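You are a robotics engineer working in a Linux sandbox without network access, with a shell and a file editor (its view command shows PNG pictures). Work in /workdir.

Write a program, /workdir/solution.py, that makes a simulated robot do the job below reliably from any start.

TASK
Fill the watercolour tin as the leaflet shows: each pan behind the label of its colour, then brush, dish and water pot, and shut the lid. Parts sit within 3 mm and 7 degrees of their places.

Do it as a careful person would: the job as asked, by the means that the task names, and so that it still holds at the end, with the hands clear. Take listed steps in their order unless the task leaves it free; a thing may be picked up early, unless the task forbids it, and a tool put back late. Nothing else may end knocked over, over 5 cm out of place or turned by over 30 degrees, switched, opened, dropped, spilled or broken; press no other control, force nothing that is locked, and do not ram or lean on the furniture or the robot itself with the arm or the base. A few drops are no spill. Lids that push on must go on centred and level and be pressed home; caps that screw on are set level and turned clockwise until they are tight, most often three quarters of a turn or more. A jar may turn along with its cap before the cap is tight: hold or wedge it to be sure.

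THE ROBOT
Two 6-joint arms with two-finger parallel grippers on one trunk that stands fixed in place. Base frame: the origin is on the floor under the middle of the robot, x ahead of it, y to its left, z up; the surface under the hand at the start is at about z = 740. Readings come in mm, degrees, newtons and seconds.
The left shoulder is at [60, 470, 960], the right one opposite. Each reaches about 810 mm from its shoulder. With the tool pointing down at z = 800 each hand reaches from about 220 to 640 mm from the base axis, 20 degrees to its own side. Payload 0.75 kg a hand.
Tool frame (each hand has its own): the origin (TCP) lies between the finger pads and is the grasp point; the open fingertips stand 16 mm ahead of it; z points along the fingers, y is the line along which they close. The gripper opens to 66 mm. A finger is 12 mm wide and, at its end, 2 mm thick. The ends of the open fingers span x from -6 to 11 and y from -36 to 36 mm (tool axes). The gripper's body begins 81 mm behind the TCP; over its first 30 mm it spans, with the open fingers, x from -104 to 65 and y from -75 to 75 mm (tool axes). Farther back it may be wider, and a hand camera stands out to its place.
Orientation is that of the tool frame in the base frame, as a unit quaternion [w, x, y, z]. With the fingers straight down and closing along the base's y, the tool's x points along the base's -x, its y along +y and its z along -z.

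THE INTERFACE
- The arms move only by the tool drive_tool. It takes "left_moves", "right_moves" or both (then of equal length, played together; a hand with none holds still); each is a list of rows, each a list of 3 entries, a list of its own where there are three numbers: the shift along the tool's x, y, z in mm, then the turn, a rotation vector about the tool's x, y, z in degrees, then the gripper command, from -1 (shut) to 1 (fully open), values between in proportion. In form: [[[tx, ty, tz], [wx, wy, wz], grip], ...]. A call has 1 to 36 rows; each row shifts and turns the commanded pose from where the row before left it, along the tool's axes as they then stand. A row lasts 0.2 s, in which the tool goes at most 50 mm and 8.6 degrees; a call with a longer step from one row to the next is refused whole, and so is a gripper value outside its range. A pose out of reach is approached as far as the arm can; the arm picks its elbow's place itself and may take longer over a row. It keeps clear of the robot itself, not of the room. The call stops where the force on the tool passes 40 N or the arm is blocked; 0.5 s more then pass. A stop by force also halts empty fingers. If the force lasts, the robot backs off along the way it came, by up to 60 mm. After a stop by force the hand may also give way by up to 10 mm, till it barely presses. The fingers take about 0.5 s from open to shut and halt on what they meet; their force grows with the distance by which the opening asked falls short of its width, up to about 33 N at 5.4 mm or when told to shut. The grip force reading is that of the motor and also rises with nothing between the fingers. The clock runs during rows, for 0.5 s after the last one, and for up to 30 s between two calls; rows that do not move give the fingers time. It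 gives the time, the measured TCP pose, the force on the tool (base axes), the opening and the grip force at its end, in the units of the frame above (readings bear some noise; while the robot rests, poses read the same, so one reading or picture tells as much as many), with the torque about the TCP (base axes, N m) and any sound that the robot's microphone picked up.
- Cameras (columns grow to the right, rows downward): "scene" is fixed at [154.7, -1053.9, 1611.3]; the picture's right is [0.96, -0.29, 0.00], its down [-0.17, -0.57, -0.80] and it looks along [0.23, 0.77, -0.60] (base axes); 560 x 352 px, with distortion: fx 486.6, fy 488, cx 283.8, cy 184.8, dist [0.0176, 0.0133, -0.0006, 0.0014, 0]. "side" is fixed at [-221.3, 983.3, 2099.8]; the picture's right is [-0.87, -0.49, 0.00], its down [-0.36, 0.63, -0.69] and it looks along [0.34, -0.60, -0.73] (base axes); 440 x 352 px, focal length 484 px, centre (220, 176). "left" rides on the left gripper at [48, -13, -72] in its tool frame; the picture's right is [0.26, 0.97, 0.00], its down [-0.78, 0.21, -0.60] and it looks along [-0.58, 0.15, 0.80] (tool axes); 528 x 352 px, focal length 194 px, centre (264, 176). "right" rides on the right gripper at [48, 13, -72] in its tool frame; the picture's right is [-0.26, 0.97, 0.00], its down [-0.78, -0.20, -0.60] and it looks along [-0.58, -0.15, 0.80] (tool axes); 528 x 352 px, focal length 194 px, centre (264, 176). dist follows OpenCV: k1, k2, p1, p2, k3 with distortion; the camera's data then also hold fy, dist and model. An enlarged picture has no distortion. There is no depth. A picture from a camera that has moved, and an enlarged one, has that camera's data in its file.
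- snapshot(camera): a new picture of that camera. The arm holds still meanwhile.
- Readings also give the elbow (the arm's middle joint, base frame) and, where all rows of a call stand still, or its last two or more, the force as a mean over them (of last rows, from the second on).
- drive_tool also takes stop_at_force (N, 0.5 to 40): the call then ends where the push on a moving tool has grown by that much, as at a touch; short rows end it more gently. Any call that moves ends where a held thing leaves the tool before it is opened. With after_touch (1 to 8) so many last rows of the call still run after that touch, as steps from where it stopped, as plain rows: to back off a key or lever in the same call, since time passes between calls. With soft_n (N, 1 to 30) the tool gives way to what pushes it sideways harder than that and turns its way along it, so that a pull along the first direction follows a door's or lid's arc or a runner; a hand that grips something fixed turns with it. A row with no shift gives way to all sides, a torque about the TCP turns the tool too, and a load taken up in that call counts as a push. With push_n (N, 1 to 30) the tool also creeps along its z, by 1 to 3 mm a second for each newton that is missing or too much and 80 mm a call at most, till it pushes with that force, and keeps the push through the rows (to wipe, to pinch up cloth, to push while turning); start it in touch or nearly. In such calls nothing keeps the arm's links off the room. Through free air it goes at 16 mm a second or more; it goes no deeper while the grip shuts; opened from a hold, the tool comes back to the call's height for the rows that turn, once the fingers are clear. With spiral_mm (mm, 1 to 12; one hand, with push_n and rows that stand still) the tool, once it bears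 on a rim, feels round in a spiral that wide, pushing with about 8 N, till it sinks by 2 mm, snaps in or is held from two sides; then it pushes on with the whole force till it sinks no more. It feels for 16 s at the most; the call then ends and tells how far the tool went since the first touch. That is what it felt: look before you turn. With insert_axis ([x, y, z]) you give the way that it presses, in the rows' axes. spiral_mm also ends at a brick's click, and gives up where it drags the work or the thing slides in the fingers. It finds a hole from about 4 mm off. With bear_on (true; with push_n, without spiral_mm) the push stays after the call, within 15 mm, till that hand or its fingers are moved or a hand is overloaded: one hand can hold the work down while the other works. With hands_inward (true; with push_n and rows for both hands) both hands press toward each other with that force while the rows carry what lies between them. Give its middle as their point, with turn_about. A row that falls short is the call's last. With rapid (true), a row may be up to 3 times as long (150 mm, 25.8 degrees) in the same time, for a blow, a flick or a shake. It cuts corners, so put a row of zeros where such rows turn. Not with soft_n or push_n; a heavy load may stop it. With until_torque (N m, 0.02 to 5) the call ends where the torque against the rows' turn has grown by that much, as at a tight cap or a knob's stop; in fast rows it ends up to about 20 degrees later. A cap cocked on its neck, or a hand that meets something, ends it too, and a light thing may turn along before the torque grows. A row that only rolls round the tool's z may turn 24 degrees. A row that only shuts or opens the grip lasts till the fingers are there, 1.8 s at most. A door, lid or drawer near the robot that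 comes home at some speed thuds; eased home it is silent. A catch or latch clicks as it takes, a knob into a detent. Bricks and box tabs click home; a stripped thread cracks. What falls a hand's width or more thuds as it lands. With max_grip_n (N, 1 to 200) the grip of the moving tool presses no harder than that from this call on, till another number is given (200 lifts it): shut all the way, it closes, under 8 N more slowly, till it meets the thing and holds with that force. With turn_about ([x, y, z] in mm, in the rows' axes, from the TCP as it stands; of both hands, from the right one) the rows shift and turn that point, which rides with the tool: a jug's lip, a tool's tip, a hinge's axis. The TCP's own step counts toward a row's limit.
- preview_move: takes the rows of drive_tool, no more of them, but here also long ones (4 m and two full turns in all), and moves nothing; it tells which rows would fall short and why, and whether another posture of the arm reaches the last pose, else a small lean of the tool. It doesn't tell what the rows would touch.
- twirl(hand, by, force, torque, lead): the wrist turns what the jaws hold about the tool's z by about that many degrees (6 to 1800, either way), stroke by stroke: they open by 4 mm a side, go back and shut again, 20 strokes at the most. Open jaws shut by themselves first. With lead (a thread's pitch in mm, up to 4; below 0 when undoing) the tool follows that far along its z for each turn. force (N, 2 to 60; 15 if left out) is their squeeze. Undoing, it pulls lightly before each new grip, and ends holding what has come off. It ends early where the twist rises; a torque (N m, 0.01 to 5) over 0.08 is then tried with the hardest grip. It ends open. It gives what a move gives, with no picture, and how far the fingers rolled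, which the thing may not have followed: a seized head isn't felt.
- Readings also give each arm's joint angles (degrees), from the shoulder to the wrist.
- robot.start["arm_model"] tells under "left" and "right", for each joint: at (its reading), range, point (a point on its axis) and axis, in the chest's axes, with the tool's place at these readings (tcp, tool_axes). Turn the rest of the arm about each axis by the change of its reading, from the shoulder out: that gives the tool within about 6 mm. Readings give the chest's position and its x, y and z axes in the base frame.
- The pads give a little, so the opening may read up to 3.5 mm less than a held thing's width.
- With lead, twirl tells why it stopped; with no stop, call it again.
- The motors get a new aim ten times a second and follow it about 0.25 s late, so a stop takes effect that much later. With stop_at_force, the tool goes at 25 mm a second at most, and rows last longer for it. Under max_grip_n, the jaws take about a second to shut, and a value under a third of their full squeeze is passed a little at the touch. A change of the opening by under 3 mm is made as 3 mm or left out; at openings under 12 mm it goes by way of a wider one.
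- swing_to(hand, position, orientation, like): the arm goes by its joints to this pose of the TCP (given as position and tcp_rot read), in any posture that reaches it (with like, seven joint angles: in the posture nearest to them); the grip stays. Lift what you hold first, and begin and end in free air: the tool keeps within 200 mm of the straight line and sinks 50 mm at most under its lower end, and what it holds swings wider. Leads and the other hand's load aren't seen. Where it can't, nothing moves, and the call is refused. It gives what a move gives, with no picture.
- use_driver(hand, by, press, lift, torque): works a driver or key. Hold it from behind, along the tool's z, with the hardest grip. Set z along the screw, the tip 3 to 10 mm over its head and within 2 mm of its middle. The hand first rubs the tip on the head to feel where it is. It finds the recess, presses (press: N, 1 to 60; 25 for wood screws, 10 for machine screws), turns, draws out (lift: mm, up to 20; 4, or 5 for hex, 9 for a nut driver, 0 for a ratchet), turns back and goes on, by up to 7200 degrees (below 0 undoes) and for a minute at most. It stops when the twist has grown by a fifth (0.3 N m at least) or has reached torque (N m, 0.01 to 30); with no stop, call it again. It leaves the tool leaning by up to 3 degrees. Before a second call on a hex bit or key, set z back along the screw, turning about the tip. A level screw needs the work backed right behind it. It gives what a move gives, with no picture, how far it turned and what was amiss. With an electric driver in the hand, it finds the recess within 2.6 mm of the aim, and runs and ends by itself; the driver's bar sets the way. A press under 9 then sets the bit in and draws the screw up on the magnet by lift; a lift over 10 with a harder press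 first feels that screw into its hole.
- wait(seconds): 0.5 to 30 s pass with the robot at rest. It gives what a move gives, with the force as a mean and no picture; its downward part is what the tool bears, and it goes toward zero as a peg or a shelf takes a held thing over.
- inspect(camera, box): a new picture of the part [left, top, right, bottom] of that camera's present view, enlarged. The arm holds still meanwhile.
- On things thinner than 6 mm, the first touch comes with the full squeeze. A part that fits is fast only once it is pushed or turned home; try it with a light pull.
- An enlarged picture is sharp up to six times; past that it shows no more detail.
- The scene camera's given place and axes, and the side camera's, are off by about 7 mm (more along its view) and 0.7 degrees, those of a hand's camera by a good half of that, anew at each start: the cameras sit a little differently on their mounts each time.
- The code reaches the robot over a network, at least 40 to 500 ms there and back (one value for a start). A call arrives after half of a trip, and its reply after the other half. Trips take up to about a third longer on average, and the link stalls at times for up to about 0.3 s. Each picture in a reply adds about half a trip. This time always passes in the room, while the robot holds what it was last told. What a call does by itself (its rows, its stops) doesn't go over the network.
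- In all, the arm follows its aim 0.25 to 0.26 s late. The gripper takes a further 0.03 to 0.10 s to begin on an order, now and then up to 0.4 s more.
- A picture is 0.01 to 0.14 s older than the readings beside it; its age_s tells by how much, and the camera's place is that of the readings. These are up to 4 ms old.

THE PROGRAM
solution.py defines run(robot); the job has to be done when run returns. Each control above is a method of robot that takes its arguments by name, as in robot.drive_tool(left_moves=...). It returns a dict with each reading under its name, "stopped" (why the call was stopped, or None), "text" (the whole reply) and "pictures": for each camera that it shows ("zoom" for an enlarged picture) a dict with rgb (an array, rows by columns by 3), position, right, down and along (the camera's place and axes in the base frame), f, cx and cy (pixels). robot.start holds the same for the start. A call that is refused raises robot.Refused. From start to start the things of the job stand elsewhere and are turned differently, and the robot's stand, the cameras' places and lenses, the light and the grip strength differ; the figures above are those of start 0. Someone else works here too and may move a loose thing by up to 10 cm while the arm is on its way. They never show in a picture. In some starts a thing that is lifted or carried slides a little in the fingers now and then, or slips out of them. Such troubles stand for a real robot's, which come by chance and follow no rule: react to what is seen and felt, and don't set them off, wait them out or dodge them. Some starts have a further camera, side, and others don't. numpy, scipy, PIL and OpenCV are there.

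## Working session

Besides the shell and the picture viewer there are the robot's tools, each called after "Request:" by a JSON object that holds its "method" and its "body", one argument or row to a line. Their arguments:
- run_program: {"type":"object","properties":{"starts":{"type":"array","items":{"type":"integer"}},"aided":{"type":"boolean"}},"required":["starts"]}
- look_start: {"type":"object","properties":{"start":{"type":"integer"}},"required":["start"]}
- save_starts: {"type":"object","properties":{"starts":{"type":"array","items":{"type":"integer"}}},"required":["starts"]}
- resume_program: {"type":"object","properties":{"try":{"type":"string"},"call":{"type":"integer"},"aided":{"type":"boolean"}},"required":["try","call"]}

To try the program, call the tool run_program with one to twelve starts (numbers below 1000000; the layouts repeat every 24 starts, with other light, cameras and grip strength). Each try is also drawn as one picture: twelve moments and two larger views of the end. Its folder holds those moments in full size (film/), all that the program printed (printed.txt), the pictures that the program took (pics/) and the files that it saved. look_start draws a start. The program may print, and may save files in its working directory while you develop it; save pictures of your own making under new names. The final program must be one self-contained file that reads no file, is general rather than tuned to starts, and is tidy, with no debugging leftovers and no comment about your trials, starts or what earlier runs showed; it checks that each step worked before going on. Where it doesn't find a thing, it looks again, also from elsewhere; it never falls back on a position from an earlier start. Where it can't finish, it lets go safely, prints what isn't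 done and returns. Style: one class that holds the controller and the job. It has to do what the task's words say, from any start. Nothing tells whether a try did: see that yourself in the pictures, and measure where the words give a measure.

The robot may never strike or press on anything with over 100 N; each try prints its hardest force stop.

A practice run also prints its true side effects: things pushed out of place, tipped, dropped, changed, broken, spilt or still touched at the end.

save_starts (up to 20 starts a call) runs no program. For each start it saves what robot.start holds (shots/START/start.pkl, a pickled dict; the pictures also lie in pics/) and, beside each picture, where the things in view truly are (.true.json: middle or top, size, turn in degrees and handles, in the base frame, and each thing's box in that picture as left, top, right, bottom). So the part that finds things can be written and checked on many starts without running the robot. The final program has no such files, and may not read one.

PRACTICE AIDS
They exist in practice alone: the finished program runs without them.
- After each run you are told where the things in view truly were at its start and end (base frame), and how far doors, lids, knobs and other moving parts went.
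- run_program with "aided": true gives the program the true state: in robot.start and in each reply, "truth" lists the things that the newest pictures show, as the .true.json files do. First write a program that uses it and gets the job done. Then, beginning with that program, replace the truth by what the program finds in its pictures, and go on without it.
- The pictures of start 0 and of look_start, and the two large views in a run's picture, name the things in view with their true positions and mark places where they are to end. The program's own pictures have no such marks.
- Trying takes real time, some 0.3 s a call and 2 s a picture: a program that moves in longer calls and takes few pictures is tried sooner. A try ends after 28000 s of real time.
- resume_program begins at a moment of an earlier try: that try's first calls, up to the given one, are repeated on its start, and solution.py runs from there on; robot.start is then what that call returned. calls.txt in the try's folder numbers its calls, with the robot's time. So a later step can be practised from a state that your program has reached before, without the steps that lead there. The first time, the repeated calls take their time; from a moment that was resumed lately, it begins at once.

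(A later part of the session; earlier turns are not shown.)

View /workdir/pics/m.png

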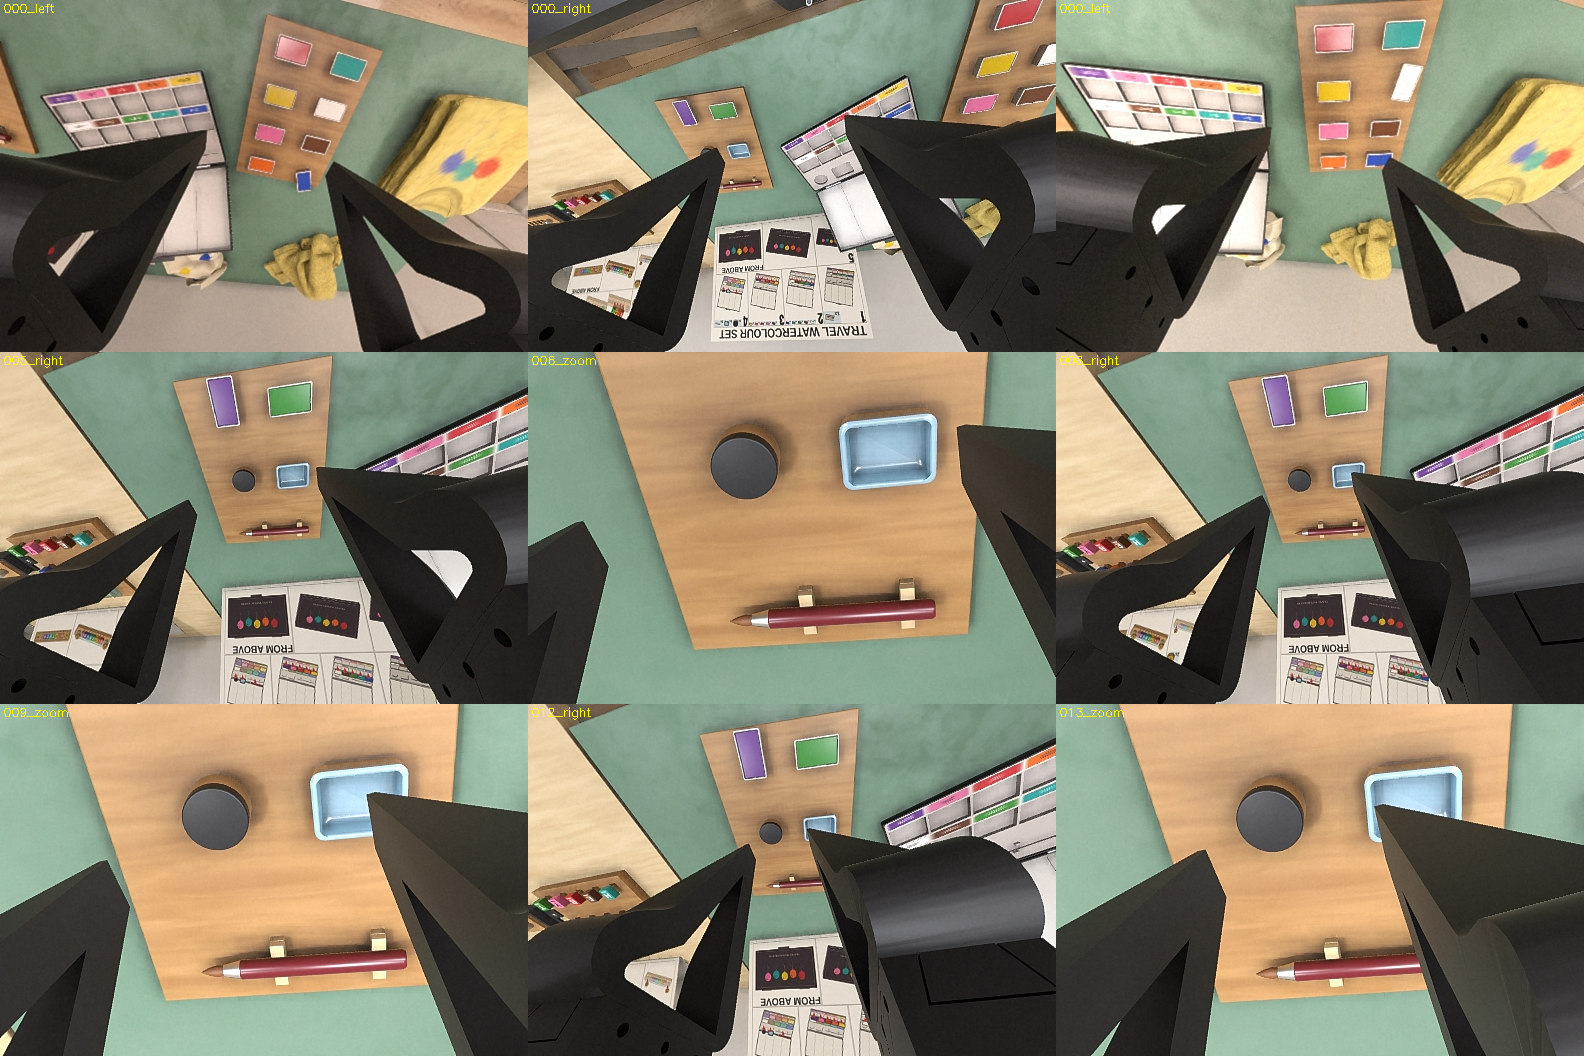

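```bash
cd /workdir; python - <<'E'
import pickle,numpy as np
L=pickle.load(open('runs/005_start0/log.pkl','rb'))
for e in L['log']:
    if e['kind']=='pic' and e['box'] is not None:
        p=e['pic']; print(np.round(e['box']),p['rgb'].shape,round(p['f']),round(p['cx'],1),round(p['cy'],1),np.round(p['along'],3))
print([k for k in p]); print(L['start']['arm_model']['left']); print(L['start'].keys())
print(L['log'][0]['r']['text'][:1500])
E
```

```text
[170  90 350 210] (352, 528, 3) 569 275.7 252.3 [ 0.562 -0.159 -0.812]
[170  90 350 210] (352, 528, 3) 569 275.7 252.3 [ 0.564 -0.158 -0.81 ]
[170  90 350 210] (352, 528, 3) 569 275.7 252.3 [ 0.562 -0.153 -0.812]
[170  90 350 210] (352, 528, 3) 569 275.7 252.3 [ 0.565 -0.154 -0.811]
[178.  60. 334. 165.] (352, 528, 3) 657 294.5 392.6 [ 0.584 -0.139 -0.8  ]
[189.  97. 342. 200.] (352, 528, 3) 665 260.6 272.0 [ 0.142  0.573 -0.807]
[183.  67. 340. 171.] (352, 528, 3) 650 274.1 368.8 [ 0.58  -0.138 -0.803]
[189.  97. 344. 200.] (352, 528, 3) 657 258.9 270.8 [ 0.141  0.579 -0.803]
[176.  76. 344. 188.] (352, 528, 3) 610 276.6 314.3 [ 0.558 -0.149 -0.816]
[187.  97. 344. 202.] (352, 528, 3) 657 260.6 267.4 [ 0.133  0.578 -0.805]
[145.  30. 370. 180.] (352, 528, 3) 455 281.6 342.6 [ 0.58  -0.136 -0.803]
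[ 90.   0. 432. 228.] (352, 528, 3) 299 269.4 270.9 [ 0.148  0.586 -0.797]
[120.   0. 400. 186.] (352, 528, 3) 367 272.5 333.1 [-0.068  0.725 -0.685]
[151.  24. 366. 167.] (352, 528, 3) 478 278.8 374.2 [ 0.594  0.045 -0.803]
[213. 132. 347. 221.] (352, 528, 3) 759 205.3 176.0 [ 0.594  0.045 -0.803]
[330. 261. 467. 352.] (352, 528, 3) 742 -248.7 -321.4 [ 0.595  0.045 -0.803]
[231. 169. 321. 229.] (352, 528, 3) 1138 199.5 41.1 [ 0.595  0.045 -0.803]
[134.   9. 407. 191.] (352, 528, 3) 375 253.4 324.9 [ 0.366 -0.624 -0.69 ]
[252.  40. 342. 100.] (352, 528, 3) 1138 70.4 797.9 [ 0.366 -0.624 -0.69 ]
[123.  21. 411. 213.] (352, 528, 3) 354 259.4 285.6 [ 0.348 -0.61  -0.712]
[161.  26. 376. 170.] (352, 528, 3) 474 254.2 367.9 [ 0.509  0.317 -0.8  ]
[181. 134. 315. 223.] (352, 528, 3) 764 331.0 170.1 [ 0.509  0.317 -0.8  ]
[197.  98. 309. 174.] (352, 528, 3) 907 317.7 365.2 [ 0.683  0.38  -0.624]
['position', 'right', 'down', 'along', 'f', 'cx', 'cy', 'age_s', 'rgb']
{'at': [41.66, 11.99, 0.0, 85.08, 0.1, 83.72, 41.58], 'range': [[-175.0, 175.0], [-104.0, 70.0], [0.0, 0.0], [2.0, 178.0], [-175.0, 175.0], [-105.0, 126.0], [-175.0, 175.0]], 'point': [[60.0, 470.0, -48.0], [60.0, 470.0, 0.0], [60.0, 470.0, 0.0], [150.1, 389.8, 281.1], [298.4, 257.9, 256.4], [372.5, 192.0, 244.1], [371.3, 192.8, 139.4]], 'axis': [[0.0, 0.0, -1.0], [0.6647, 0.7471, 0.0], [0.0, 0.0, 0.0], [0.6647, 0.7471, 0.0], [-0.7414, 0.6596, 0.1232], [0.6645, 0.7473, -0.0017], [0.0115, -0.0079, 0.9999]], 'slides': [False, False, False, False, False, False, False], 'tcp': [370.3, 193.5, 44.4], 'tool_axes': [[-0.9999, 0.0004, 0.0107], [0.0005, 1.0, 0.0079], [-0.0107, 0.0079, -0.9999]]}
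dict_keys(['stopped', 'text', 'clock', 'left_position', 'left_tcp_rot', 'left_contact_force', 'left_ft_torque', 'left_opening', 'left_grasp_force', 'left_joint angles', 'left_elbow', 'right_position', 'right_tcp_rot', 'right_contact_force', 'right_ft_torque', 'right_opening', 'right_grasp_force', 'right_joint angles', 'right_elbow', 'chest position', 'chest axes', 'truth', 'pictures', 'arm_model'])
clock: 1.6
left_position: [330.6, 297.6, 997.1]
left_tcp_rot: [-0.006, 0.0, 1.0, 0.003]
left_contact_force: [7.6, -4.3, 1.2]
left_ft_torque: [0.15, 0.14, 0.04]
left_opening: 65.9
left_grasp_force: 0.0
left_joint angles: [32.5, -5.3, 0.0, 108.3, 0.1, 77.9, 32.4]
left_elbow: [87.1, 452.9, 1264.0]
right_position: [279.7, -78.2, 1039.5]
right_tcp_rot: [-0.002, 0.0, 1.0, -0.003]
right_contact_force: [3.3, 5.1, 3.2]
right_ft_torque: [-0.18, 0.17, 0.02]
right_opening: 65.9
right_grasp_force: 0.0
right_joint angles: [60.7, 18.3, 0.0, 69.2, 0.1, 92.8, 60.6]
right_elbow: [134.2, -337.9, 1226.1]
left joints allow a turn about the tool's z of: [200.0, -140.0]
chest position: [-0.2, -0.0, 960.1]
chest axes: [[1.0, 0.0, 0.0], [0.0, 1.0, 0.0], [0.0, 0.0, 1.0]]
```

```bash
mkdir -p /workdir/dev; cd /workdir; cat > job.py <<'E'
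from types import SimpleNamespace

import cv2
import numpy as np
from numpy.linalg import inv, norm
from scipy.optimize import least_squares, linear_sum_assignment
from scipy.spatial.transform import Rotation


def turn(vector):
    return Rotation.from_rotvec(np.radians(vector)).as_matrix()


def turn_of(matrix):
    return np.degrees(Rotation.from_matrix(matrix[:3, :3]).as_rotvec())


def frame(place=(0, 0, 0), rotation=None):
    pose = np.eye(4)
    pose[:3, 3] = place
    if rotation is not None:
        pose[:3, :3] = rotation
    return pose


def level(place, yaw):
    return frame(place, turn([0, 0, yaw]))


def yaw_of(pose):
    return np.degrees(np.arctan2(pose[1, 0], pose[0, 0]))


def raised(pose, height):
    return frame([0, 0, height]) @ pose


def carry(pose, points):
    return np.asarray(points, float) @ pose[:3, :3].T + pose[:3, 3]


def gap(a, b):
    return norm(a[:3, 3] - b[:3, 3]), norm(turn_of(inv(a) @ b))


def between(a, b, step, angle=8.):
    spin = turn_of(inv(a) @ b)
    count = int(max(gap(a, b)[0] / step, norm(spin) / angle)) + 1
    return [frame(a[:3, 3] + s * (b[:3, 3] - a[:3, 3]), a[:3, :3] @ turn(s * spin))
            for s in np.arange(1, count + 1) / count]


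def pointing_down(yaw, lean=0, roll=0):
    return turn([0, 0, yaw]) @ turn([roll, 0, 0]) @ np.diag([-1., 1, -1]) @ turn([0, -lean, 0])


def line(a, b, bright, count, margin=.1):
    a, b = np.array(a, float), np.array(b, float)
    points = a + np.linspace(margin, 1 - margin, count)[:, None] * (b - a)
    return np.hstack([points, np.tile(np.r_[(b - a) / norm(b - a), bright], (count, 1))])


def rectangle(x, y, length, width, out, counts=(10, 6), margin=.12):
    a, b = length / 2, width / 2
    return np.vstack([edge for s in (-1, 1) for edge in (
        line([x - a, y + s * b, 0], [x + a, y + s * b, 0], [0, s * out, 0], counts[0], margin),
        line([x + s * a, y - b, 0], [x + s * a, y + b, 0], [s * out, 0, 0], counts[1], 1.4 * margin))])


def circle(x, y, radius, count=36):
    a = np.arange(count) * 2 * np.pi / count
    c, s, zero = np.cos(a), np.sin(a), 0 * a
    return np.c_[x + radius * c, y + radius * s, zero, -s, c, zero, c, s, zero]


def rim(length, width, wall):
    return np.vstack([rectangle(0, 0, length, width, -1, (20, 12)),
                      rectangle(0, 0, length - 2 * wall, width - 2 * wall, 1, (20, 12))])


def corners(length, width, top, bottom):
    return np.array([[x * length / 2, y * width / 2, z] for x in (-1, 1) for y in (-1, 1) for z in (top, bottom)])


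def sample(image, pixels):
    flat = (pixels.reshape(-1, 2) - .5).astype('f4')
    padded = np.concatenate([flat, np.zeros((-len(flat) % 4096, 2), 'f4')]).reshape(-1, 4096, 2)
    values = cv2.remap(image, padded, None, cv2.INTER_LINEAR, borderValue=(np.nan,) * 4)
    return values.reshape((-1,) + image.shape[2:])[:len(flat)].reshape(pixels.shape[:-1] + image.shape[2:])


def chroma(rgb):
    log = np.log(np.asarray(rgb, 'f4') + 15)
    return np.stack([log[..., 0] - log[..., 1], log[..., 2] - (log[..., 0] + log[..., 1]) / 2], -1)


TABLE, BOARD, INSERT = 740., 749., 752.5
TIPS = frame([3.9, 0, 14.4])
JOINTS = [0, 1, 3, 4, 5, 6]
COLOURS = dict(blue=(45, 80, 185), teal=(35, 150, 150), green=(55, 135, 50), brown=(110, 65, 45),
               white=(225, 225, 230), yellow=(235, 200, 45), orange=(235, 115, 50), red=(205, 50, 65),
               pink=(240, 120, 185), purple=(115, 60, 160))
WELLS = {name: ((i % 5 - 2) * 50.5, (-1.78, -46.44)[i // 5]) for i, name in enumerate(COLOURS)}
TIN_EDGES = np.vstack([rectangle(x, y, 47.8, 29, 1) for x, y in WELLS.values()]
                      + [rectangle(x, y - 22.4, 45.3, 10.78, 1, (10, 2), .2)
                         for name, (x, y) in WELLS.items() if name != 'white']
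                      + [rectangle(-59.6, 51.4, 121.6, 12.8, 1, (20, 3), .15),
                         rectangle(41.8, 51.4, 44.85, 35, 1, margin=.2), circle(98.4, 51.4, 16.36)])
TIN_PAINT = np.array(
    [[x + dx, y - 22.4 + dy, 0, *COLOURS[name]] for name, (x, y) in WELLS.items()
     for dx in (-19, -14, 14, 19) for dy in (-3, 3)]
    + [[x + dx, y + dy, 0, 200, 200, 200] for x, y in WELLS.values()
       for dx, dy in ((-14, -15.5), (14, -15.5), (25.2, -22.4), (25.2, 0))]
    + [[x, y, 0, 200, 200, 200] for x in range(-120, 121, 20) for y in (20, 30, 72)], float)


class Trouble(Exception):
    """A step did not work out."""


class Job:
    def __init__(self, robot):
        self.robot = robot
        self.random = np.random.default_rng(0)
        self.arms = [self.make_arm(name, side) for name, side in (('left', 1), ('right', -1))]
        self.tin = None

    # Arms

    def make_arm(self, name, side):
        start = self.robot.start
        model, chest = start['arm_model'][name], np.array(start['chest position'])
        axes = np.array(model['axis'])[JOINTS]
        arm = SimpleNamespace(
            name=name, side=side, axes=axes / norm(axes, axis=1)[:, None],
            points=np.array(model['point'])[JOINTS] + chest, zero=np.array(model['at'])[JOINTS],
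            limits=np.array(model['range'])[JOINTS],
            home=frame(model['tcp'] + chest, Rotation.from_matrix(np.array(model['tool_axes']).T).as_matrix()),
            offset=np.zeros(6), sightings=[], grip=1., holds=None,
            lag=np.array([[.1, 2.3, .3, .12, .12, .12], [-.1, .1, -.3, -.12, -.12, -.12]]))
        self.read(arm, start)
        arm.mount = arm.eye = inv(arm.tool @ TIPS) @ self.camera_pose(start['pictures'][name])
        return arm

    def forward(self, arm, joints):
        pose, columns = np.eye(4), []
        for axis, point, spin in zip(arm.axes, arm.points, turn(arm.axes * (joints - arm.zero)[:, None])):
            columns.append((pose[:3, :3] @ axis, carry(pose, point)))
            pose = pose @ frame(point - spin @ point, spin)
        pose = pose @ arm.home
        axes, points = np.array(columns).transpose(1, 0, 2)
        return pose, np.vstack([np.radians(np.cross(axes, pose[:3, 3] - points)).T, axes.T])

    def inverse(self, arm, tool, joints):
        for _ in range(40):
            pose, jacobian = self.forward(arm, joints)
            error = np.r_[tool[:3, 3] - pose[:3, 3], turn_of(tool @ inv(pose))]
            if norm(error) < .003:
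                return joints
            step = np.linalg.solve(jacobian.T @ jacobian + 1e-3 * np.eye(6), jacobian.T @ error)
            joints = joints + step * min(1, 20 / np.abs(step).max())
        raise Trouble('a pose is out of reach')

    def hand(self, arm, joints=None):
        return self.forward(arm, (arm.joints if joints is None else joints) + arm.offset)[0] @ TIPS

    def read(self, arm, reply):
        arm.tool = frame(reply[arm.name + '_position'],
                         Rotation.from_quat(np.roll(reply[arm.name + '_tcp_rot'], -1)).as_matrix())
        arm.joints = self.inverse(arm, arm.tool, np.array(reply[arm.name + '_joint angles'])[JOINTS])
        arm.opening = reply[arm.name + '_opening']

    def anchor(self, arm):
        quaternion = np.roll(Rotation.from_matrix(arm.tool[:3, :3]).as_quat(), 1)
        arm.command, arm.aim = arm.tool, arm.joints
        self.read(arm, self.robot.swing_to(hand=arm.name, position=arm.tool[:3, 3].tolist(),
                                           orientation=quaternion.tolist(),
                                           like=np.insert(arm.joints, 2, 0).tolist()))

    def drive(self, arm, commands, rest=0, **options):
        rows = []
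        for command in commands:
            for pose in between(arm.command, command, 49, 8.5):
                step = inv(arm.command) @ pose
                rows.append([step[:3, 3].tolist(), turn_of(step).tolist(), arm.grip])
                arm.command = pose
        rows += [[[0, 0, 0], [0, 0, 0], arm.grip]] * rest
        for first in range(0, len(rows), 36):
            reply = self.robot.drive_tool(**{arm.name + '_moves': rows[first:first + 36]}, **options)
            self.read(arm, reply)
            if reply['stopped']:
                arm.command = arm.tool
                raise Trouble('the %s arm was stopped: %s' % (arm.name, reply['stopped']))

    def move(self, arm, *goals, step=35., rest=0):
        pose, joints, commands = self.hand(arm), arm.joints, []
        travel = np.zeros(6)
        for goal in goals:
            for pose in between(pose, goal, step):
                wanted = self.inverse(arm, pose @ inv(TIPS), joints + arm.offset) - arm.offset
                change, joints = wanted - joints, wanted
                travel = np.where(change * travel > 0, travel + change, change)
                way = .5 + .5 * np.clip(travel / .03, -1, 1)
                arm.aim = joints - (way * arm.lag[1] + (1 - way) * arm.lag[0])
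                commands.append(self.forward(arm, arm.aim)[0])
        self.drive(arm, commands, rest)
        moved = np.flatnonzero(np.abs(travel) > .5)
        ways = (travel[moved] > 0).astype(int)
        if rest:
            arm.lag[ways, moved] += .4 * ((arm.joints - arm.aim)[moved] - arm.lag[ways, moved])
        return travel

    def set_opening(self, arm, opening):
        arm.grip = float(np.clip(opening / 33 - 1, -1, 1))
        self.drive(arm, [], 3)

    # Pictures

    @staticmethod
    def camera_pose(picture):
        axes = np.c_[picture['right'], picture['down'], picture['along']]
        return frame(picture['position'], Rotation.from_matrix(axes).as_matrix())

    def look(self, arm, target=None, zoom=2.):
        if target is None:
            picture = self.robot.snapshot(camera=arm.name)['pictures'][arm.name]
        else:
            whole = self.robot.start['pictures'][arm.name]
            size = np.array(whole['rgb'].shape[1::-1])
            point = carry(inv(self.hand(arm) @ arm.eye), target)
            middle = point[:2] / point[2] * whole['f'] + size / 2
            corner = np.clip(middle - size / zoom / 2, 0, size - size / zoom)
            box = np.r_[corner, corner + size / zoom].round().astype(int).tolist()
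            picture = self.robot.inspect(camera=arm.name, box=box)['pictures']['zoom']
        joints = self.inverse(arm, self.camera_pose(picture) @ inv(TIPS @ arm.mount), arm.joints)
        hand = self.hand(arm, joints)
        return SimpleNamespace(rgb=picture['rgb'], f=picture['f'], centre=np.array([picture['cx'], picture['cy']]),
                               joints=joints, hand=hand, camera=hand @ arm.eye, opening=arm.opening)

    @staticmethod
    def project(view, poses, points):
        poses = inv(view.camera) @ poses
        seen = np.asarray(points, float) @ np.swapaxes(poses[..., :3, :3], -1, -2) + poses[..., None, :3, 3]
        return seen[..., :2] / np.maximum(seen[..., 2:], 1) * view.f + view.centre

    def hidden(self, view, solids=()):
        solids = list(solids)
        for s in (-1, 1):
            y = view.opening / 2
            solids.append((view.hand, [[x, s * side, z] for x, side, z in (
                (5, y - .3, 0), (-5, y - .3, 0), (5, y + 2, 0), (14, y + 23, -45), (14, y, -45), (-24, y, -50),
                (-24, y + 60, -50), (5, y + 60, -40))]))
        mask = np.zeros(view.rgb.shape[:2], 'u1')
        for pose, points in solids:
            outline = cv2.convexHull(self.project(view, pose, points).clip(-9999, 9999).astype('i4'))
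            cv2.fillConvexPoly(mask, outline, 1)
        return mask > 0

    @staticmethod
    def tone(view, mask=None, pick=np.min):
        image = cv2.GaussianBlur(pick(view.rgb, 2).astype('f4'), (0, 0), .7)
        if mask is not None:
            image[mask] = np.nan
        return image

    def find_edges(self, view, image, pose, edges, reach):
        at, ahead, aside = (self.project(view, pose, edges[:, :3] + .1 * d) for d in (0, edges[:, 3:6], edges[:, 6:]))
        along = (ahead - at) / (norm(ahead - at, axis=1)[:, None] + 1e-9)
        normal = along[:, ::-1] * [-1, 1]
        normal *= np.sign(((aside - at) * normal).sum(1))[:, None]
        steps = np.arange(-reach - 1.5, reach + 1.6, .5)
        across = at[:, None] + steps[:, None] * normal[:, None]
        profile = sum(sample(image, across + k * along[:, None]) for k in (-1.5, -.5, .5, 1.5)) / 4
        seen = np.isfinite(profile).all(1)
        profile = np.nan_to_num(profile)
        rise = profile[:, 4:] - profile[:, :-4]
        contrast = (rise / ((profile[:, 4:] + profile[:, :-4]) / 2 + 10))[:, 1:-1]
        peak = (rise[:, 1:-1] >= rise[:, :-2]) & (rise[:, 1:-1] > rise[:, 2:]) & (contrast > .035)
        score = peak * np.sqrt(contrast.clip(0, .35)) * np.exp(-.5 * (steps[3:-3] / reach) ** 2)
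        best, rows = score.argmax(1), np.arange(len(edges))
        a, b, c = (rise[rows, best + k] for k in range(3))
        shift = steps[best + 3] + .25 * (a - c) / np.minimum(a - 2 * b + c, -1e-6)
        return at + shift[:, None] * normal, normal, seen & (score[rows, best] > 0), seen

    def fit(self, view, image, pose, edges, reaches, spread):
        def shifted(x):
            return pose @ frame(x[3:], turn(x[:3]))

        def misses(x):
            return np.r_[((self.project(view, shifted(x), edges[found, :3]) - at[found]) * normal[found]).sum(1),
                         x / spread]

        x = np.zeros(6)
        for reach in reaches:
            at, normal, found, seen = self.find_edges(view, image, shifted(x), edges, reach)
            x = least_squares(misses, x, loss='cauchy', f_scale=max(reach / 5, .4), max_nfev=8).x
        hits = int((np.abs(misses(x)[:-6]) < 1).sum())
        return shifted(x), hits, hits / max(seen.sum(), 1)

    def contrast(self, view, image, poses, edges, width):
        bright, dark = (sample(image, self.project(view, poses, edges[:, :3] + s * width * edges[:, 6:]))
                        for s in (1, -1))
        return np.nan_to_num(np.log((bright + 10) / (dark + 10)).clip(-.4, .4)).mean(1)

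    def search(self, score, pose, spread, count=3000):
        def poses(xs):
            shifts = np.tile(np.eye(4), (len(xs), 1, 1))
            shifts[:, :3, :3], shifts[:, :3, 3] = turn(xs[:, :3]), xs[:, 3:]
            return pose @ shifts

        xs = self.random.normal(size=(count, 6)) * spread
        xs[0] = 0
        for k in range(9):
            scores = score(poses(xs))
            best = xs[np.argsort(-scores)[:25]]
            noise = self.random.normal(size=(400, 6)) * np.minimum(spread, [4, 4, 4, 10, 10, 10]) * .5 * .72 ** k
            xs = np.vstack([best, best[self.random.integers(0, 25, 400)] + noise])
        return poses(best[:1])[0], scores.max()

    def calibrate_eye(self, arm, spread):
        view = self.look(arm, self.hand(arm)[:3, 3], 2.2)
        image, y = self.tone(view, pick=np.max), arm.opening / 2 - .26
        edges = np.vstack([edge for s in (-1, 1) for edge in (
            line([4.94, s * y, 0], [-4.94, s * y, 0], [0, -.7 * s, .7], 14),
            line([4.94, s * (y + 2), 0], [7.7, s * (y + 8.1), -14], [1, 0, .3], 14),
            line([-4.94, s * y, 0], [-9.84, s * (y + 1.33), -14], [-.5, -.85 * s, 0], 14))])
        pose, _ = self.search(lambda poses: self.contrast(view, image, poses, edges[::2], 1.2), view.hand,
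                              np.array([0, 0, 0, spread, spread, spread]), 20000)
        pose, hits, _ = self.fit(view, image, pose, edges, (6, 4, 3, 2), np.array([.2, .2, .2, 25, 25, 25]))
        if hits > 55:
            arm.eye = inv(pose) @ view.camera
        return hits

    # The tin

    def paint_match(self, view, image, poses):
        seen = sample(image, self.project(view, poses, TIN_PAINT[:, :3]))
        valid, wanted = np.isfinite(seen[..., :1]), chroma(TIN_PAINT[:, 3:])
        count = valid.sum(1, keepdims=True) + 1e-3
        seen = np.nan_to_num(seen)
        a = (seen - seen.sum(1, keepdims=True) / count) * valid
        b = (wanted - (wanted * valid).sum(1, keepdims=True) / count) * valid
        match = (a * b).sum((1, 2)) / np.sqrt((a * a).sum((1, 2)) * (b * b).sum((1, 2)) + 9)
        return match * (count[:, 0, 0] / len(wanted)) ** .1

    def see_tin(self, arm, view, guess, spread, solids=(), count=3000):
        mask = self.hidden(view, solids)
        colours = chroma(cv2.GaussianBlur(view.rgb, (0, 0), 1))
        colours[mask] = np.nan
        below = carry(inv(guess), view.camera[:3, 3] + view.camera[:3, 2] * 60) * [1, 0, 0] + [0, -40, 0]
        pivot = frame(below.clip(-100, 100))
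        pose, match = self.search(lambda poses: self.paint_match(view, colours, poses @ inv(pivot)),
                                  guess @ pivot, np.array(spread, float), count)
        pose, hits, share = self.fit(view, self.tone(view, mask), pose @ inv(pivot), TIN_EDGES, (8, 5, 3, 2),
                                     np.full(6, 25.))
        return pose, match, hits, share

    def calibrate_joints(self, arm):
        def misses(x):
            tin, out = level([x[6], x[7], INSERT + x[9]], x[8]), [x[:6] / 3.5, [x[9] / .5]]
            for joints, seen in arm.sightings:
                pose = self.forward(arm, joints + x[:6])[0] @ TIPS
                error = inv(tin) @ pose @ seen
                out += [error[:3, 3] / 1., turn_of(error) / .3, (pose - self.forward(arm, joints)[0] @ TIPS)[:3, 3] / 12]
            return np.concatenate(out)

        joints, seen = arm.sightings[-1]
        tin = self.hand(arm, joints) @ seen
        result = least_squares(misses, np.r_[arm.offset, tin[:2, 3], yaw_of(tin), 0], loss='soft_l1')
        arm.offset = result.x[:6]
        arm.tin = level([*result.x[6:8], INSERT], result.x[8])
        return result

    def viewpoint(self, arm, target, distance, yaw, lean=0):
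        rotation = pointing_down(yaw, lean)
        sight = arm.eye[:3, :3] @ [0, -.55, 1]
        return frame(target - rotation @ (arm.eye[:3, 3] + distance * sight / norm(sight)), rotation)

    def park(self, arm):
        self.move(arm, frame([330, 450 * arm.side, 960], pointing_down(0)))
E
cat > devrun.py <<'E'
import pickle, numpy as np, time
np.set_printoptions(precision=2,suppress=True,linewidth=200)
class Proxy:
    def __init__(s,robot):
        s._r=robot; s.start=robot.start; s.Refused=robot.Refused; s.log=[]; s.truth={}; s.last=robot.start; s._t(robot.start)
    def _t(s,r):
        for t in r.get('truth') or []: s.truth[t['name'].replace(' refill pan','').split()[-1]]=t
    def __getattr__(s,n):
        f=getattr(s._r,n)
        def g(**kw):
            r=f(**kw); s.log.append((n,kw,r)); s._t(r)
            if 'left_position' in r: s.last=r
            return r
        return g
    def save(s,**extra): pickle.dump(dict(start=s.start,log=s.log,**extra),open('log.pkl','wb'))
E
cat > solution.py <<'E'
import sys; sys.path.insert(0,'/workdir')
from job import *
from devrun import *
import traceback
class Dev(Job):
    def move(s,arm,*g,**k):
        t=super().move(arm,*g,**k); s.moves.append((arm.name,arm.aim.copy(),arm.joints.copy(),t,k.get('rest',0),g[-1],s.hand(arm))); return t
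    def look(s,arm,*a,**k):
        v=super().look(arm,*a,**k); v.arm=arm.name; v.truth=dict(s.robot.truth); v.tag=s.tag; v.read=arm.joints.copy(); s.views.append(v); return v
def run(robot):
    P=Proxy(robot); j=Dev(P); j.moves=[]; j.views=[]; j.tag=''
    try: exp(j,P)
    except Exception: traceback.print_exc(file=sys.stdout)
    P.save(moves=j.moves,views=j.views)
def exp(j,P):
    for a in j.arms: j.anchor(a)
    j.park(j.arms[1])
    for a in j.arms:
        j.move(a,j.viewpoint(a,np.array([410,0,INSERT]),330,0),rest=2)
        j.tag='eye'; print(a.name,'eye',j.calibrate_eye(a,7),(a.eye-a.mount)[:3,3])
        j.tag='tin'; v=j.look(a)
        T,m,h,s=j.see_tin(a,v,level([450,-30,INSERT],-92),[2,2,14,70,45,4],count=40000)
        print('tin',m,h,s,T[:3,3],yaw_of(T),P.truth['tin']['centre'],P.truth['tin']['yaw'])
        a.sightings.append((v.joints,inv(v.hand)@T)); j.calibrate_joints(a)
        for x,y,d,yaw,lean in((0,-35,230,0,10),(-60*a.side,-20,200,-90*a.side,10),(-10*a.side,-20,160,-90*a.side,28),(-60*a.side,-30,170,-45*a.side,15)):
            tg=carry(a.tin,[x,y,0]); j.move(a,j.viewpoint(a,tg,d,yaw,lean),rest=2); v=j.look(a)
            T,m,h,s=j.see_tin(a,v,a.tin,[2,2,3,10,10,6]); print('tin',round(m,2),h,round(s,2),(inv(a.tin)@T)[:3,3],turn_of(inv(a.tin)@T))
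            a.sightings.append((v.joints,inv(v.hand)@T)); r=j.calibrate_joints(a)
        print(r.x); print(r.fun[7:].reshape(-1,9))
        j.tag='survey'
        for y in ((280,130) if a.side>0 else (-240,-390)):
            tg=np.array([450,y,760.]); j.move(a,j.viewpoint(a,tg,290,-90*a.side),rest=2); j.look(a,tg,1.7)
        j.park(a)
E
```

```text
(no output)
```

Request:
{"method": "run_program", "body": {
  "starts": [0,13],
  "aided": true
}}

```text
start 0: the program ran to its end; ended at 6 s after 3 calls; force stops 0; side effects: none; picture: runs/010_start0/film.png
truly, at the start (base frame, mm): watercolour tin middle [475.0, 2.0, 747.0], turned -72.0 degrees; teal refill pan middle [318.0, 314.0, 756.0], turned -94.0 degrees; red refill pan middle [312.0, 230.0, 756.0], turned -94.0 degrees; white refill pan middle [380.0, 310.0, 756.0], turned -94.0 degrees; yellow refill pan middle [374.0, 226.0, 756.0], turned -94.0 degrees; brown refill pan middle [441.0, 306.0, 756.0], turned -94.0 degrees; pink refill pan middle [436.0, 222.0, 756.0], turned -94.0 degrees; blue refill pan middle [521.0, 307.0, 756.0], turned -160.0 degrees; orange refill pan middle [498.0, 218.0, 756.0], turned -94.0 degrees; green refill pan middle [334.0, -222.0, 756.0], turned -96.0 degrees; purple refill pan middle [320.0, -294.0, 756.0], turned -7.0 degrees; travel brush middle [515.0, -279.0, 760.0], turned -5.0 degrees; small blue dish middle [421.0, -232.0, 756.0], turned -96.0 degrees; little water pot middle [413.0, -299.0, 758.0], turned 73.0 degrees; pan board middle [408.0, 266.0, 744.0], turned -94.0 degrees; watercolour tin lid middle [614.0, 47.0, 802.0], turned to 135.0 degrees (shut 0.0, open 135.0)
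truly, at the end (base frame, mm): watercolour tin middle [475.0, 2.0, 747.0], turned -72.0 degrees; teal refill pan middle [318.0, 314.0, 756.0], turned -94.0 degrees; red refill pan middle [312.0, 230.0, 756.0], turned -94.0 degrees; white refill pan middle [380.0, 310.0, 756.0], turned -94.0 degrees; yellow refill pan middle [374.0, 226.0, 756.0], turned -94.0 degrees; brown refill pan middle [441.0, 306.0, 756.0], turned -94.0 degrees; pink refill pan middle [436.0, 222.0, 756.0], turned -94.0 degrees; blue refill pan middle [521.0, 307.0, 756.0], turned -160.0 degrees; orange refill pan middle [498.0, 218.0, 756.0], turned -94.0 degrees; green refill pan middle [334.0, -222.0, 756.0], turned -96.0 degrees; purple refill pan middle [320.0, -294.0, 756.0], turned -7.0 degrees; travel brush middle [515.0, -279.0, 760.0], turned -5.0 degrees; small blue dish middle [421.0, -232.0, 756.0], turned -96.0 degrees; little water pot middle [413.0, -299.0, 758.0], turned 73.0 degrees; pan board middle [408.0, 266.0, 744.0], turned -94.0 degrees; teal letter peg middle [457.0, -617.0, 762.0], turned -90.0 degrees
truly, parts that move: watercolour tin lid turns from 0 (shut) to 135 (open) degrees: 135 at the start, 135 to 135 on the way, 135 at the end
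Traceback (most recent call last):
  File "solution.py", line 12, in run
    try: exp(j,P)
         ~~~^^^^^
  File "solution.py", line 19, in exp
    j.move(a,j.viewpoint(a,np.array([410,0,INSERT]),330,0),rest=2)
    ~~~~~~^^^^^^^^^^^^^^^^^^^^^^^^^^^^^^^^^^^^^^^^^^^^^^^^^^^^^^^^
  File "solution.py", line 7, in move
    t=super().move(arm,*g,**k); s.moves.append((arm.name,arm.aim.copy(),arm.joints.copy(),t,k.get('rest',0),g[-1],s.hand(arm))); return t
  File "/workdir/job.py", line 200, in move
    wanted = self.inverse(arm, pose @ inv(TIPS), joints + arm.offset) - arm.offset
             ~~~~~~~~~~~~^^^^^^^^^^^^^^^^^^^^^^^^^^^^^^^^^^^^^^^^^^^^
  File "/workdir/job.py", line 162, in inverse
    raise Trouble('a pose is out of reach')
job.Trouble: a pose is out of reach

start 13: the program ran to its end; ended at 5 s after 3 calls; force stops 0; side effects: none; picture: runs/010_start13/film.png
truly, at the start (base frame, mm): watercolour tin middle [465.0, -99.0, 747.0], turned -113.0 degrees; teal refill pan middle [338.0, 205.0, 756.0], turned -91.0 degrees; red refill pan middle [336.0, 121.0, 756.0], turned -91.0 degrees; white refill pan middle [401.0, 220.0, 756.0], turned -153.0 degrees; yellow refill pan middle [388.0, 125.0, 756.0], turned -12.0 degrees; brown refill pan middle [461.0, 202.0, 756.0], turned -91.0 degrees; pink refill pan middle [459.0, 118.0, 756.0], turned -91.0 degrees; blue refill pan middle [523.0, 200.0, 756.0], turned -91.0 degrees; orange refill pan middle [521.0, 116.0, 756.0], turned -91.0 degrees; green refill pan middle [337.0, -319.0, 756.0], turned -94.0 degrees; purple refill pan middle [312.0, -408.0, 756.0], turned 161.0 degrees; travel brush middle [520.0, -368.0, 760.0], turned -3.0 degrees; small blue dish middle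 [408.0, -341.0, 756.0], turned 79.0 degrees; little water pot middle [419.0, -408.0, 758.0], turned -94.0 degrees; pan board middle [429.0, 161.0, 744.0], turned -91.0 degrees; brush board middle [427.0, -367.0, 749.0], turned -94.0 degrees
truly, at the end (base frame, mm): watercolour tin middle [465.0, -99.0, 747.0], turned -113.0 degrees; teal refill pan middle [338.0, 205.0, 756.0], turned -91.0 degrees; red refill pan middle [336.0, 121.0, 756.0], turned -91.0 degrees; white refill pan middle [401.0, 220.0, 756.0], turned -153.0 degrees; yellow refill pan middle [388.0, 125.0, 756.0], turned -12.0 degrees; brown refill pan middle [461.0, 202.0, 756.0], turned -91.0 degrees; pink refill pan middle [459.0, 118.0, 756.0], turned -91.0 degrees; blue refill pan middle [523.0, 200.0, 756.0], turned -91.0 degrees; orange refill pan middle [521.0, 116.0, 756.0], turned -91.0 degrees; green refill pan middle [337.0, -319.0, 756.0], turned -94.0 degrees; purple refill pan middle [312.0, -408.0, 756.0], turned 161.0 degrees; travel brush middle [520.0, -368.0, 760.0], turned -3.0 degrees; small blue dish middle [408.0, -341.0, 756.0], turned 79.0 degrees; little water pot middle [419.0, -408.0, 758.0], turned -94.0 degrees; brush board middle [427.0, -367.0, 749.0], turned -94.0 degrees; pan board middle [429.0, 161.0, 744.0], turned -91.0 degrees
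Traceback (most recent call last):
  File "solution.py", line 12, in run
    try: exp(j,P)
         ~~~^^^^^
  File "solution.py", line 19, in exp
    j.move(a,j.viewpoint(a,np.array([410,0,INSERT]),330,0),rest=2)
    ~~~~~~^^^^^^^^^^^^^^^^^^^^^^^^^^^^^^^^^^^^^^^^^^^^^^^^^^^^^^^^
  File "solution.py", line 7, in move
    t=super().move(arm,*g,**k); s.moves.append((arm.name,arm.aim.copy(),arm.joints.copy(),t,k.get('rest',0),g[-1],s.hand(arm))); return t
  File "/workdir/job.py", line 200, in move
    wanted = self.inverse(arm, pose @ inv(TIPS), joints + arm.offset) - arm.offset
             ~~~~~~~~~~~~^^^^^^^^^^^^^^^^^^^^^^^^^^^^^^^^^^^^^^^^^^^^
  File "/workdir/job.py", line 162, in inverse
    raise Trouble('a pose is out of reach')
job.Trouble: a pose is out of reach
```

```bash
cd /workdir; python - <<'E'
s=open('job.py').read()
a=s.index("    def viewpoint("); b=s.index("    def park(")
s=s[:a]+'''    def reaches(self, arm, pose, limit=585.):
        if not 300 < norm(carry(pose @ inv(TIPS), [0, 0, -200]) - arm.points[1]) < limit:
            return False
        towards = pose[:3, 3] - arm.points[1]
        waist = -np.degrees(np.arctan2(towards[1], towards[0]))
        seed = np.array([waist, 25, 70, 0, 75, (yaw_of(pose) + waist + 360) % 360 - 180])
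        try:
            joints = self.inverse(arm, pose @ inv(TIPS), seed) - arm.offset
        except Trouble:
            return False
        return joints[2] > 32 and (joints > arm.limits[:, 0] + 8).all() and (joints < arm.limits[:, 1] - 8).all()

    def viewpoint(self, arm, target, distance, yaw, least=0):
        sight = arm.eye[:3, :3] @ [0, -.55, 1]
        axis = np.cross(target - arm.points[1], [0, 0, 1])
        for lean in range(least, 50, 3):
            rotation = turn(lean * axis / norm(axis)) @ pointing_down(yaw)
            pose = frame(target - rotation @ (arm.eye[:3, 3] + distance * sight / norm(sight)), rotation)
            if self.reaches(arm, pose, 575):
                return pose
        raise Trouble('no place to look from')

'''+s[b:]
open('job.py','w').write(s)
E
cat > dry.py <<'E'
from job import *
import pickle
np.set_printoptions(precision=1,suppress=True,linewidth=200)
class R: start=pickle.load(open('shots/0/start.pkl','rb'))
j=Job(R)
for a in j.arms:
    tin=level([475,2,INSERT],-72)
    for tg,d,yaw,lean in [(np.array([410,0,INSERT]),330,0,0)]+[(carry(tin,[x,y,0]),d,yaw,lean) for x,y,d,yaw,lean in((0,-35,230,0,10),(-60*a.side,-20,200,-90*a.side,0),(-10*a.side,-20,160,-90*a.side,28),(-60*a.side,-30,170,-45*a.side,0))]+[(np.array([450,y,760.]),290,-90*a.side,0) for y in ((280,130) if a.side>0 else (-240,-390))]:
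        T=j.viewpoint(a,tg,d,yaw,lean); print(T[:3,3],np.degrees(np.arccos(-T[2,2])).round(),j.inverse(a,T@inv(TIPS),a.joints))
E
python dry.py; sed -i 's/-20,200,-90\*a.side,10)/-20,200,-90*a.side,0)/; s/-45\*a.side,15)/-45*a.side,0)/' solution.py
```

```text
[389.   31.6 989.3] 9.0 [52.7 34.3 50.6  0.1 86.2 52.7]
[436.4  21.  890.8] 13.0 [49.6 41.6 57.   0.5 68.4 49.4]
[435.6  43.1 864.8] 6.0 [ 48.9  44.9  55.2  -0.2  74.  -41.1]
[436.9   9.3 826.3] 28.0 [ 51.2  38.4  79.7  -1.2  33.9 -38. ]
[443.   45.4 835.6] 6.0 [47.9 47.6 55.8  0.1 70.7  2.8]
[452.9 273.4 960.2] 0.0 [ 27.   17.4  83.1  -0.   79.6 -63. ]
[452.9 123.4 960.2] 0.0 [ 41.7  36.7  51.6  -0.   91.8 -48.3]
[388.9 -30.3 989.6] 9.0 [52.8 34.6 49.9  0.1 86.4 52.8]
[440.7 -31.5 892.4] 10.0 [48.6 43.  53.6  0.3 73.3 48.5]
[466.8 -55.  864.9] 9.0 [ 45.9  45.3  54.7  -0.3  71.  -44.1]
[429.2 -31.  820. ] 43.0 [ 50.6  32.1 100.7 -16.8   4.4 -23.1]
[476.  -61.7 836.5] 9.0 [44.4 47.6 55.9  0.1 67.6 -0.7]
[ 442.5 -238.7  960.3] 3.0 [ 31.6  16.7  84.1  -0.1  76.3 -58.4]
[ 441.3 -385.5  960.2] 3.0 [ 13.1   6.   99.1  -0.1  71.9 -76.9]
```

```bash
cd /workdir; python - <<'E'
s=open('job.py').read()
s=s.replace("waist = -np.degrees(np.arctan2(towards[1], towards[0]))","waist = -arm.side * np.degrees(np.arctan2(towards[1], towards[0]))")
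s=s.replace("(yaw_of(pose) + waist + 360) % 360 - 180])","(arm.side * yaw_of(pose) + waist) % 360 - 180])")
open('job.py','w').write(s)
E
python dry.py
```

```text
[389.   31.6 989.3] 9.0 [52.7 34.3 50.6  0.1 86.2 52.7]
[436.4  21.  890.8] 13.0 [49.6 41.6 57.   0.5 68.4 49.4]
[435.6  43.1 864.8] 6.0 [ 48.9  44.9  55.2  -0.2  74.  -41.1]
[436.9   9.3 826.3] 28.0 [ 51.2  38.4  79.7  -1.2  33.9 -38. ]
[443.   45.4 835.6] 6.0 [47.9 47.6 55.8  0.1 70.7  2.8]
[452.9 273.4 960.2] 0.0 [ 27.   17.4  83.1  -0.   79.6 -63. ]
[452.9 123.4 960.2] 0.0 [ 41.7  36.7  51.6  -0.   91.8 -48.3]
[388.9 -30.3 989.6] 9.0 [52.8 34.6 49.9  0.1 86.4 52.8]
[440.7 -31.5 892.4] 10.0 [48.6 43.  53.6  0.3 73.3 48.5]
[466.8 -55.  864.9] 9.0 [ 45.9  45.3  54.7  -0.3  71.  -44.1]
[441.5 -17.  826.1] 28.0 [ 50.4  37.9  80.7  -1.4  33.4 -38.7]
[476.  -61.7 836.5] 9.0 [44.4 47.6 55.9  0.1 67.6 -0.7]
[ 451.6 -233.4  960.4] 0.0 [ 31.6  21.   77.5  -0.   81.5 -58.5]
[ 451.6 -383.4  960.4] 0.0 [ 13.   10.   93.7  -0.1  76.4 -77. ]
```

Request:
{"method": "run_program", "body": {
  "starts": [0],
  "aided": true
}}

```text
start 0: the program ran to its end; ended at 68 s after 35 calls; force stops 0; side effects: none; picture: runs/011_start0/film.png
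truly, at the start (base frame, mm): watercolour tin middle [475.0, 2.0, 747.0], turned -72.0 degrees; teal refill pan middle [318.0, 314.0, 756.0], turned -94.0 degrees; red refill pan middle [312.0, 230.0, 756.0], turned -94.0 degrees; white refill pan middle [380.0, 310.0, 756.0], turned -94.0 degrees; yellow refill pan middle [374.0, 226.0, 756.0], turned -94.0 degrees; brown refill pan middle [441.0, 306.0, 756.0], turned -94.0 degrees; pink refill pan middle [436.0, 222.0, 756.0], turned -94.0 degrees; blue refill pan middle [521.0, 307.0, 756.0], turned -160.0 degrees; orange refill pan middle [498.0, 218.0, 756.0], turned -94.0 degrees; green refill pan middle [334.0, -222.0, 756.0], turned -96.0 degrees; purple refill pan middle [320.0, -294.0, 756.0], turned -7.0 degrees; travel brush middle [515.0, -279.0, 760.0], turned -5.0 degrees; small blue dish middle [421.0, -232.0, 756.0], turned -96.0 degrees; little water pot middle [413.0, -299.0, 758.0], turned 73.0 degrees; pan board middle [408.0, 266.0, 744.0], turned -94.0 degrees; watercolour tin lid middle [614.0, 47.0, 802.0], turned to 135.0 degrees (shut 0.0, open 135.0)
truly, at the end (base frame, mm): watercolour tin middle [475.0, 2.0, 747.0], turned -72.0 degrees; teal refill pan middle [318.0, 314.0, 756.0], turned -94.0 degrees; red refill pan middle [312.0, 230.0, 756.0], turned -94.0 degrees; white refill pan middle [380.0, 310.0, 756.0], turned -94.0 degrees; yellow refill pan middle [374.0, 226.0, 756.0], turned -94.0 degrees; brown refill pan middle [441.0, 306.0, 756.0], turned -94.0 degrees; pink refill pan middle [436.0, 222.0, 756.0], turned -94.0 degrees; blue refill pan middle [521.0, 307.0, 756.0], turned -160.0 degrees; orange refill pan middle [498.0, 218.0, 756.0], turned -94.0 degrees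; green refill pan middle [334.0, -222.0, 756.0], turned -96.0 degrees; purple refill pan middle [320.0, -294.0, 756.0], turned -7.0 degrees; travel brush middle [515.0, -279.0, 760.0], turned -5.0 degrees; small blue dish middle [421.0, -232.0, 756.0], turned -96.0 degrees; little water pot middle [413.0, -299.0, 758.0], turned 73.0 degrees; folded yellow t-shirt middle [431.0, 561.0, 792.0], turned -90.0 degrees; folded yellow t-shirt middle [437.0, 555.0, 771.0], turned -89.0 degrees
truly, parts that move: watercolour tin lid turns from 0 (shut) to 135 (open) degrees: 135 at the start, 135 to 135 on the way, 135 at the end
left eye 79 [ 3.58 -3.67  0.64]
tin 0.9689373137634617 579 0.9414634146341463 [488.72  -0.64 757.34] -66.86555801103093 [475.0, 2.0, 747.0] -72.0
tin 0.99 603 0.98 [ 4.34 -3.86 -0.68] [-0.79 -0.73 -0.11]
tin 0.97 572 0.98 [-0.43  1.2  -0.78] [-0.34 -0.06  0.05]
tin 0.95 452 0.97 [-1.34 -0.01 -1.06] [-0.57 -0.28 -0.01]
tin 0.96 441 0.98 [-0.07  0.44 -0.6 ] [-0.02 -0.14  0.04]
[ -0.82   0.33  -0.98   2.71   2.82  -5.2  468.32  -1.8  -71.47  -0.01]
[[ 0.26 -0.35  1.49  1.81  0.81 -0.11 -0.52  0.37  0.12]
 [ 0.18 -0.53  0.21  0.66 -0.16 -0.03 -0.4   0.38  0.01]
 [-0.13  0.26 -0.12 -0.14  0.26 -0.   -0.43  0.35  0.06]
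 [-0.27  0.25 -0.65 -0.68 -0.32  0.03 -0.    0.48 -0.19]
 [-0.04  0.33 -0.44 -0.05 -0.39  0.11 -0.42  0.36  0.06]]
right eye 77 [-3.45  5.45 -2.46]
tin 0.9797668215084832 615 0.9609375 [459.23   8.33 752.52] -71.80871692673388 [475.0, 2.0, 747.0] -72.0
tin 0.98 556 0.99 [ 0.5  -0.8  -1.42] [-0.02 -0.17 -0.01]
tin 0.95 424 0.97 [ 1.62 -1.96 -0.97] [-0.37 -0.36 -0.09]
tin 0.93 358 0.96 [-0.13 -2.65 -0.85] [-0.4  -0.18  0.18]
tin 0.96 447 1.0 [-0.   -0.05 -0.5 ] [-0.38 -0.05 -0.02]
[  1.27   0.34  -0.39  -3.94  -0.02   1.24 474.35  -1.6  -72.01   0.09]
[[-0.4   0.75  1.9   0.37  1.49  0.04  0.26 -0.02 -0.06]
 [-0.24  0.68  0.38  0.11  0.66  0.02  0.14 -0.01 -0.16]
 [ 0.78 -0.45 -0.06 -0.77 -0.28 -0.25  0.13  0.01 -0.12]
 [-0.02 -1.04 -0.49 -0.72 -0.72  0.24 -0.22  0.36 -0.09]
 [ 0.   -0.03 -0.42 -1.08 -0.1  -0.05  0.13 -0.02 -0.15]]
```

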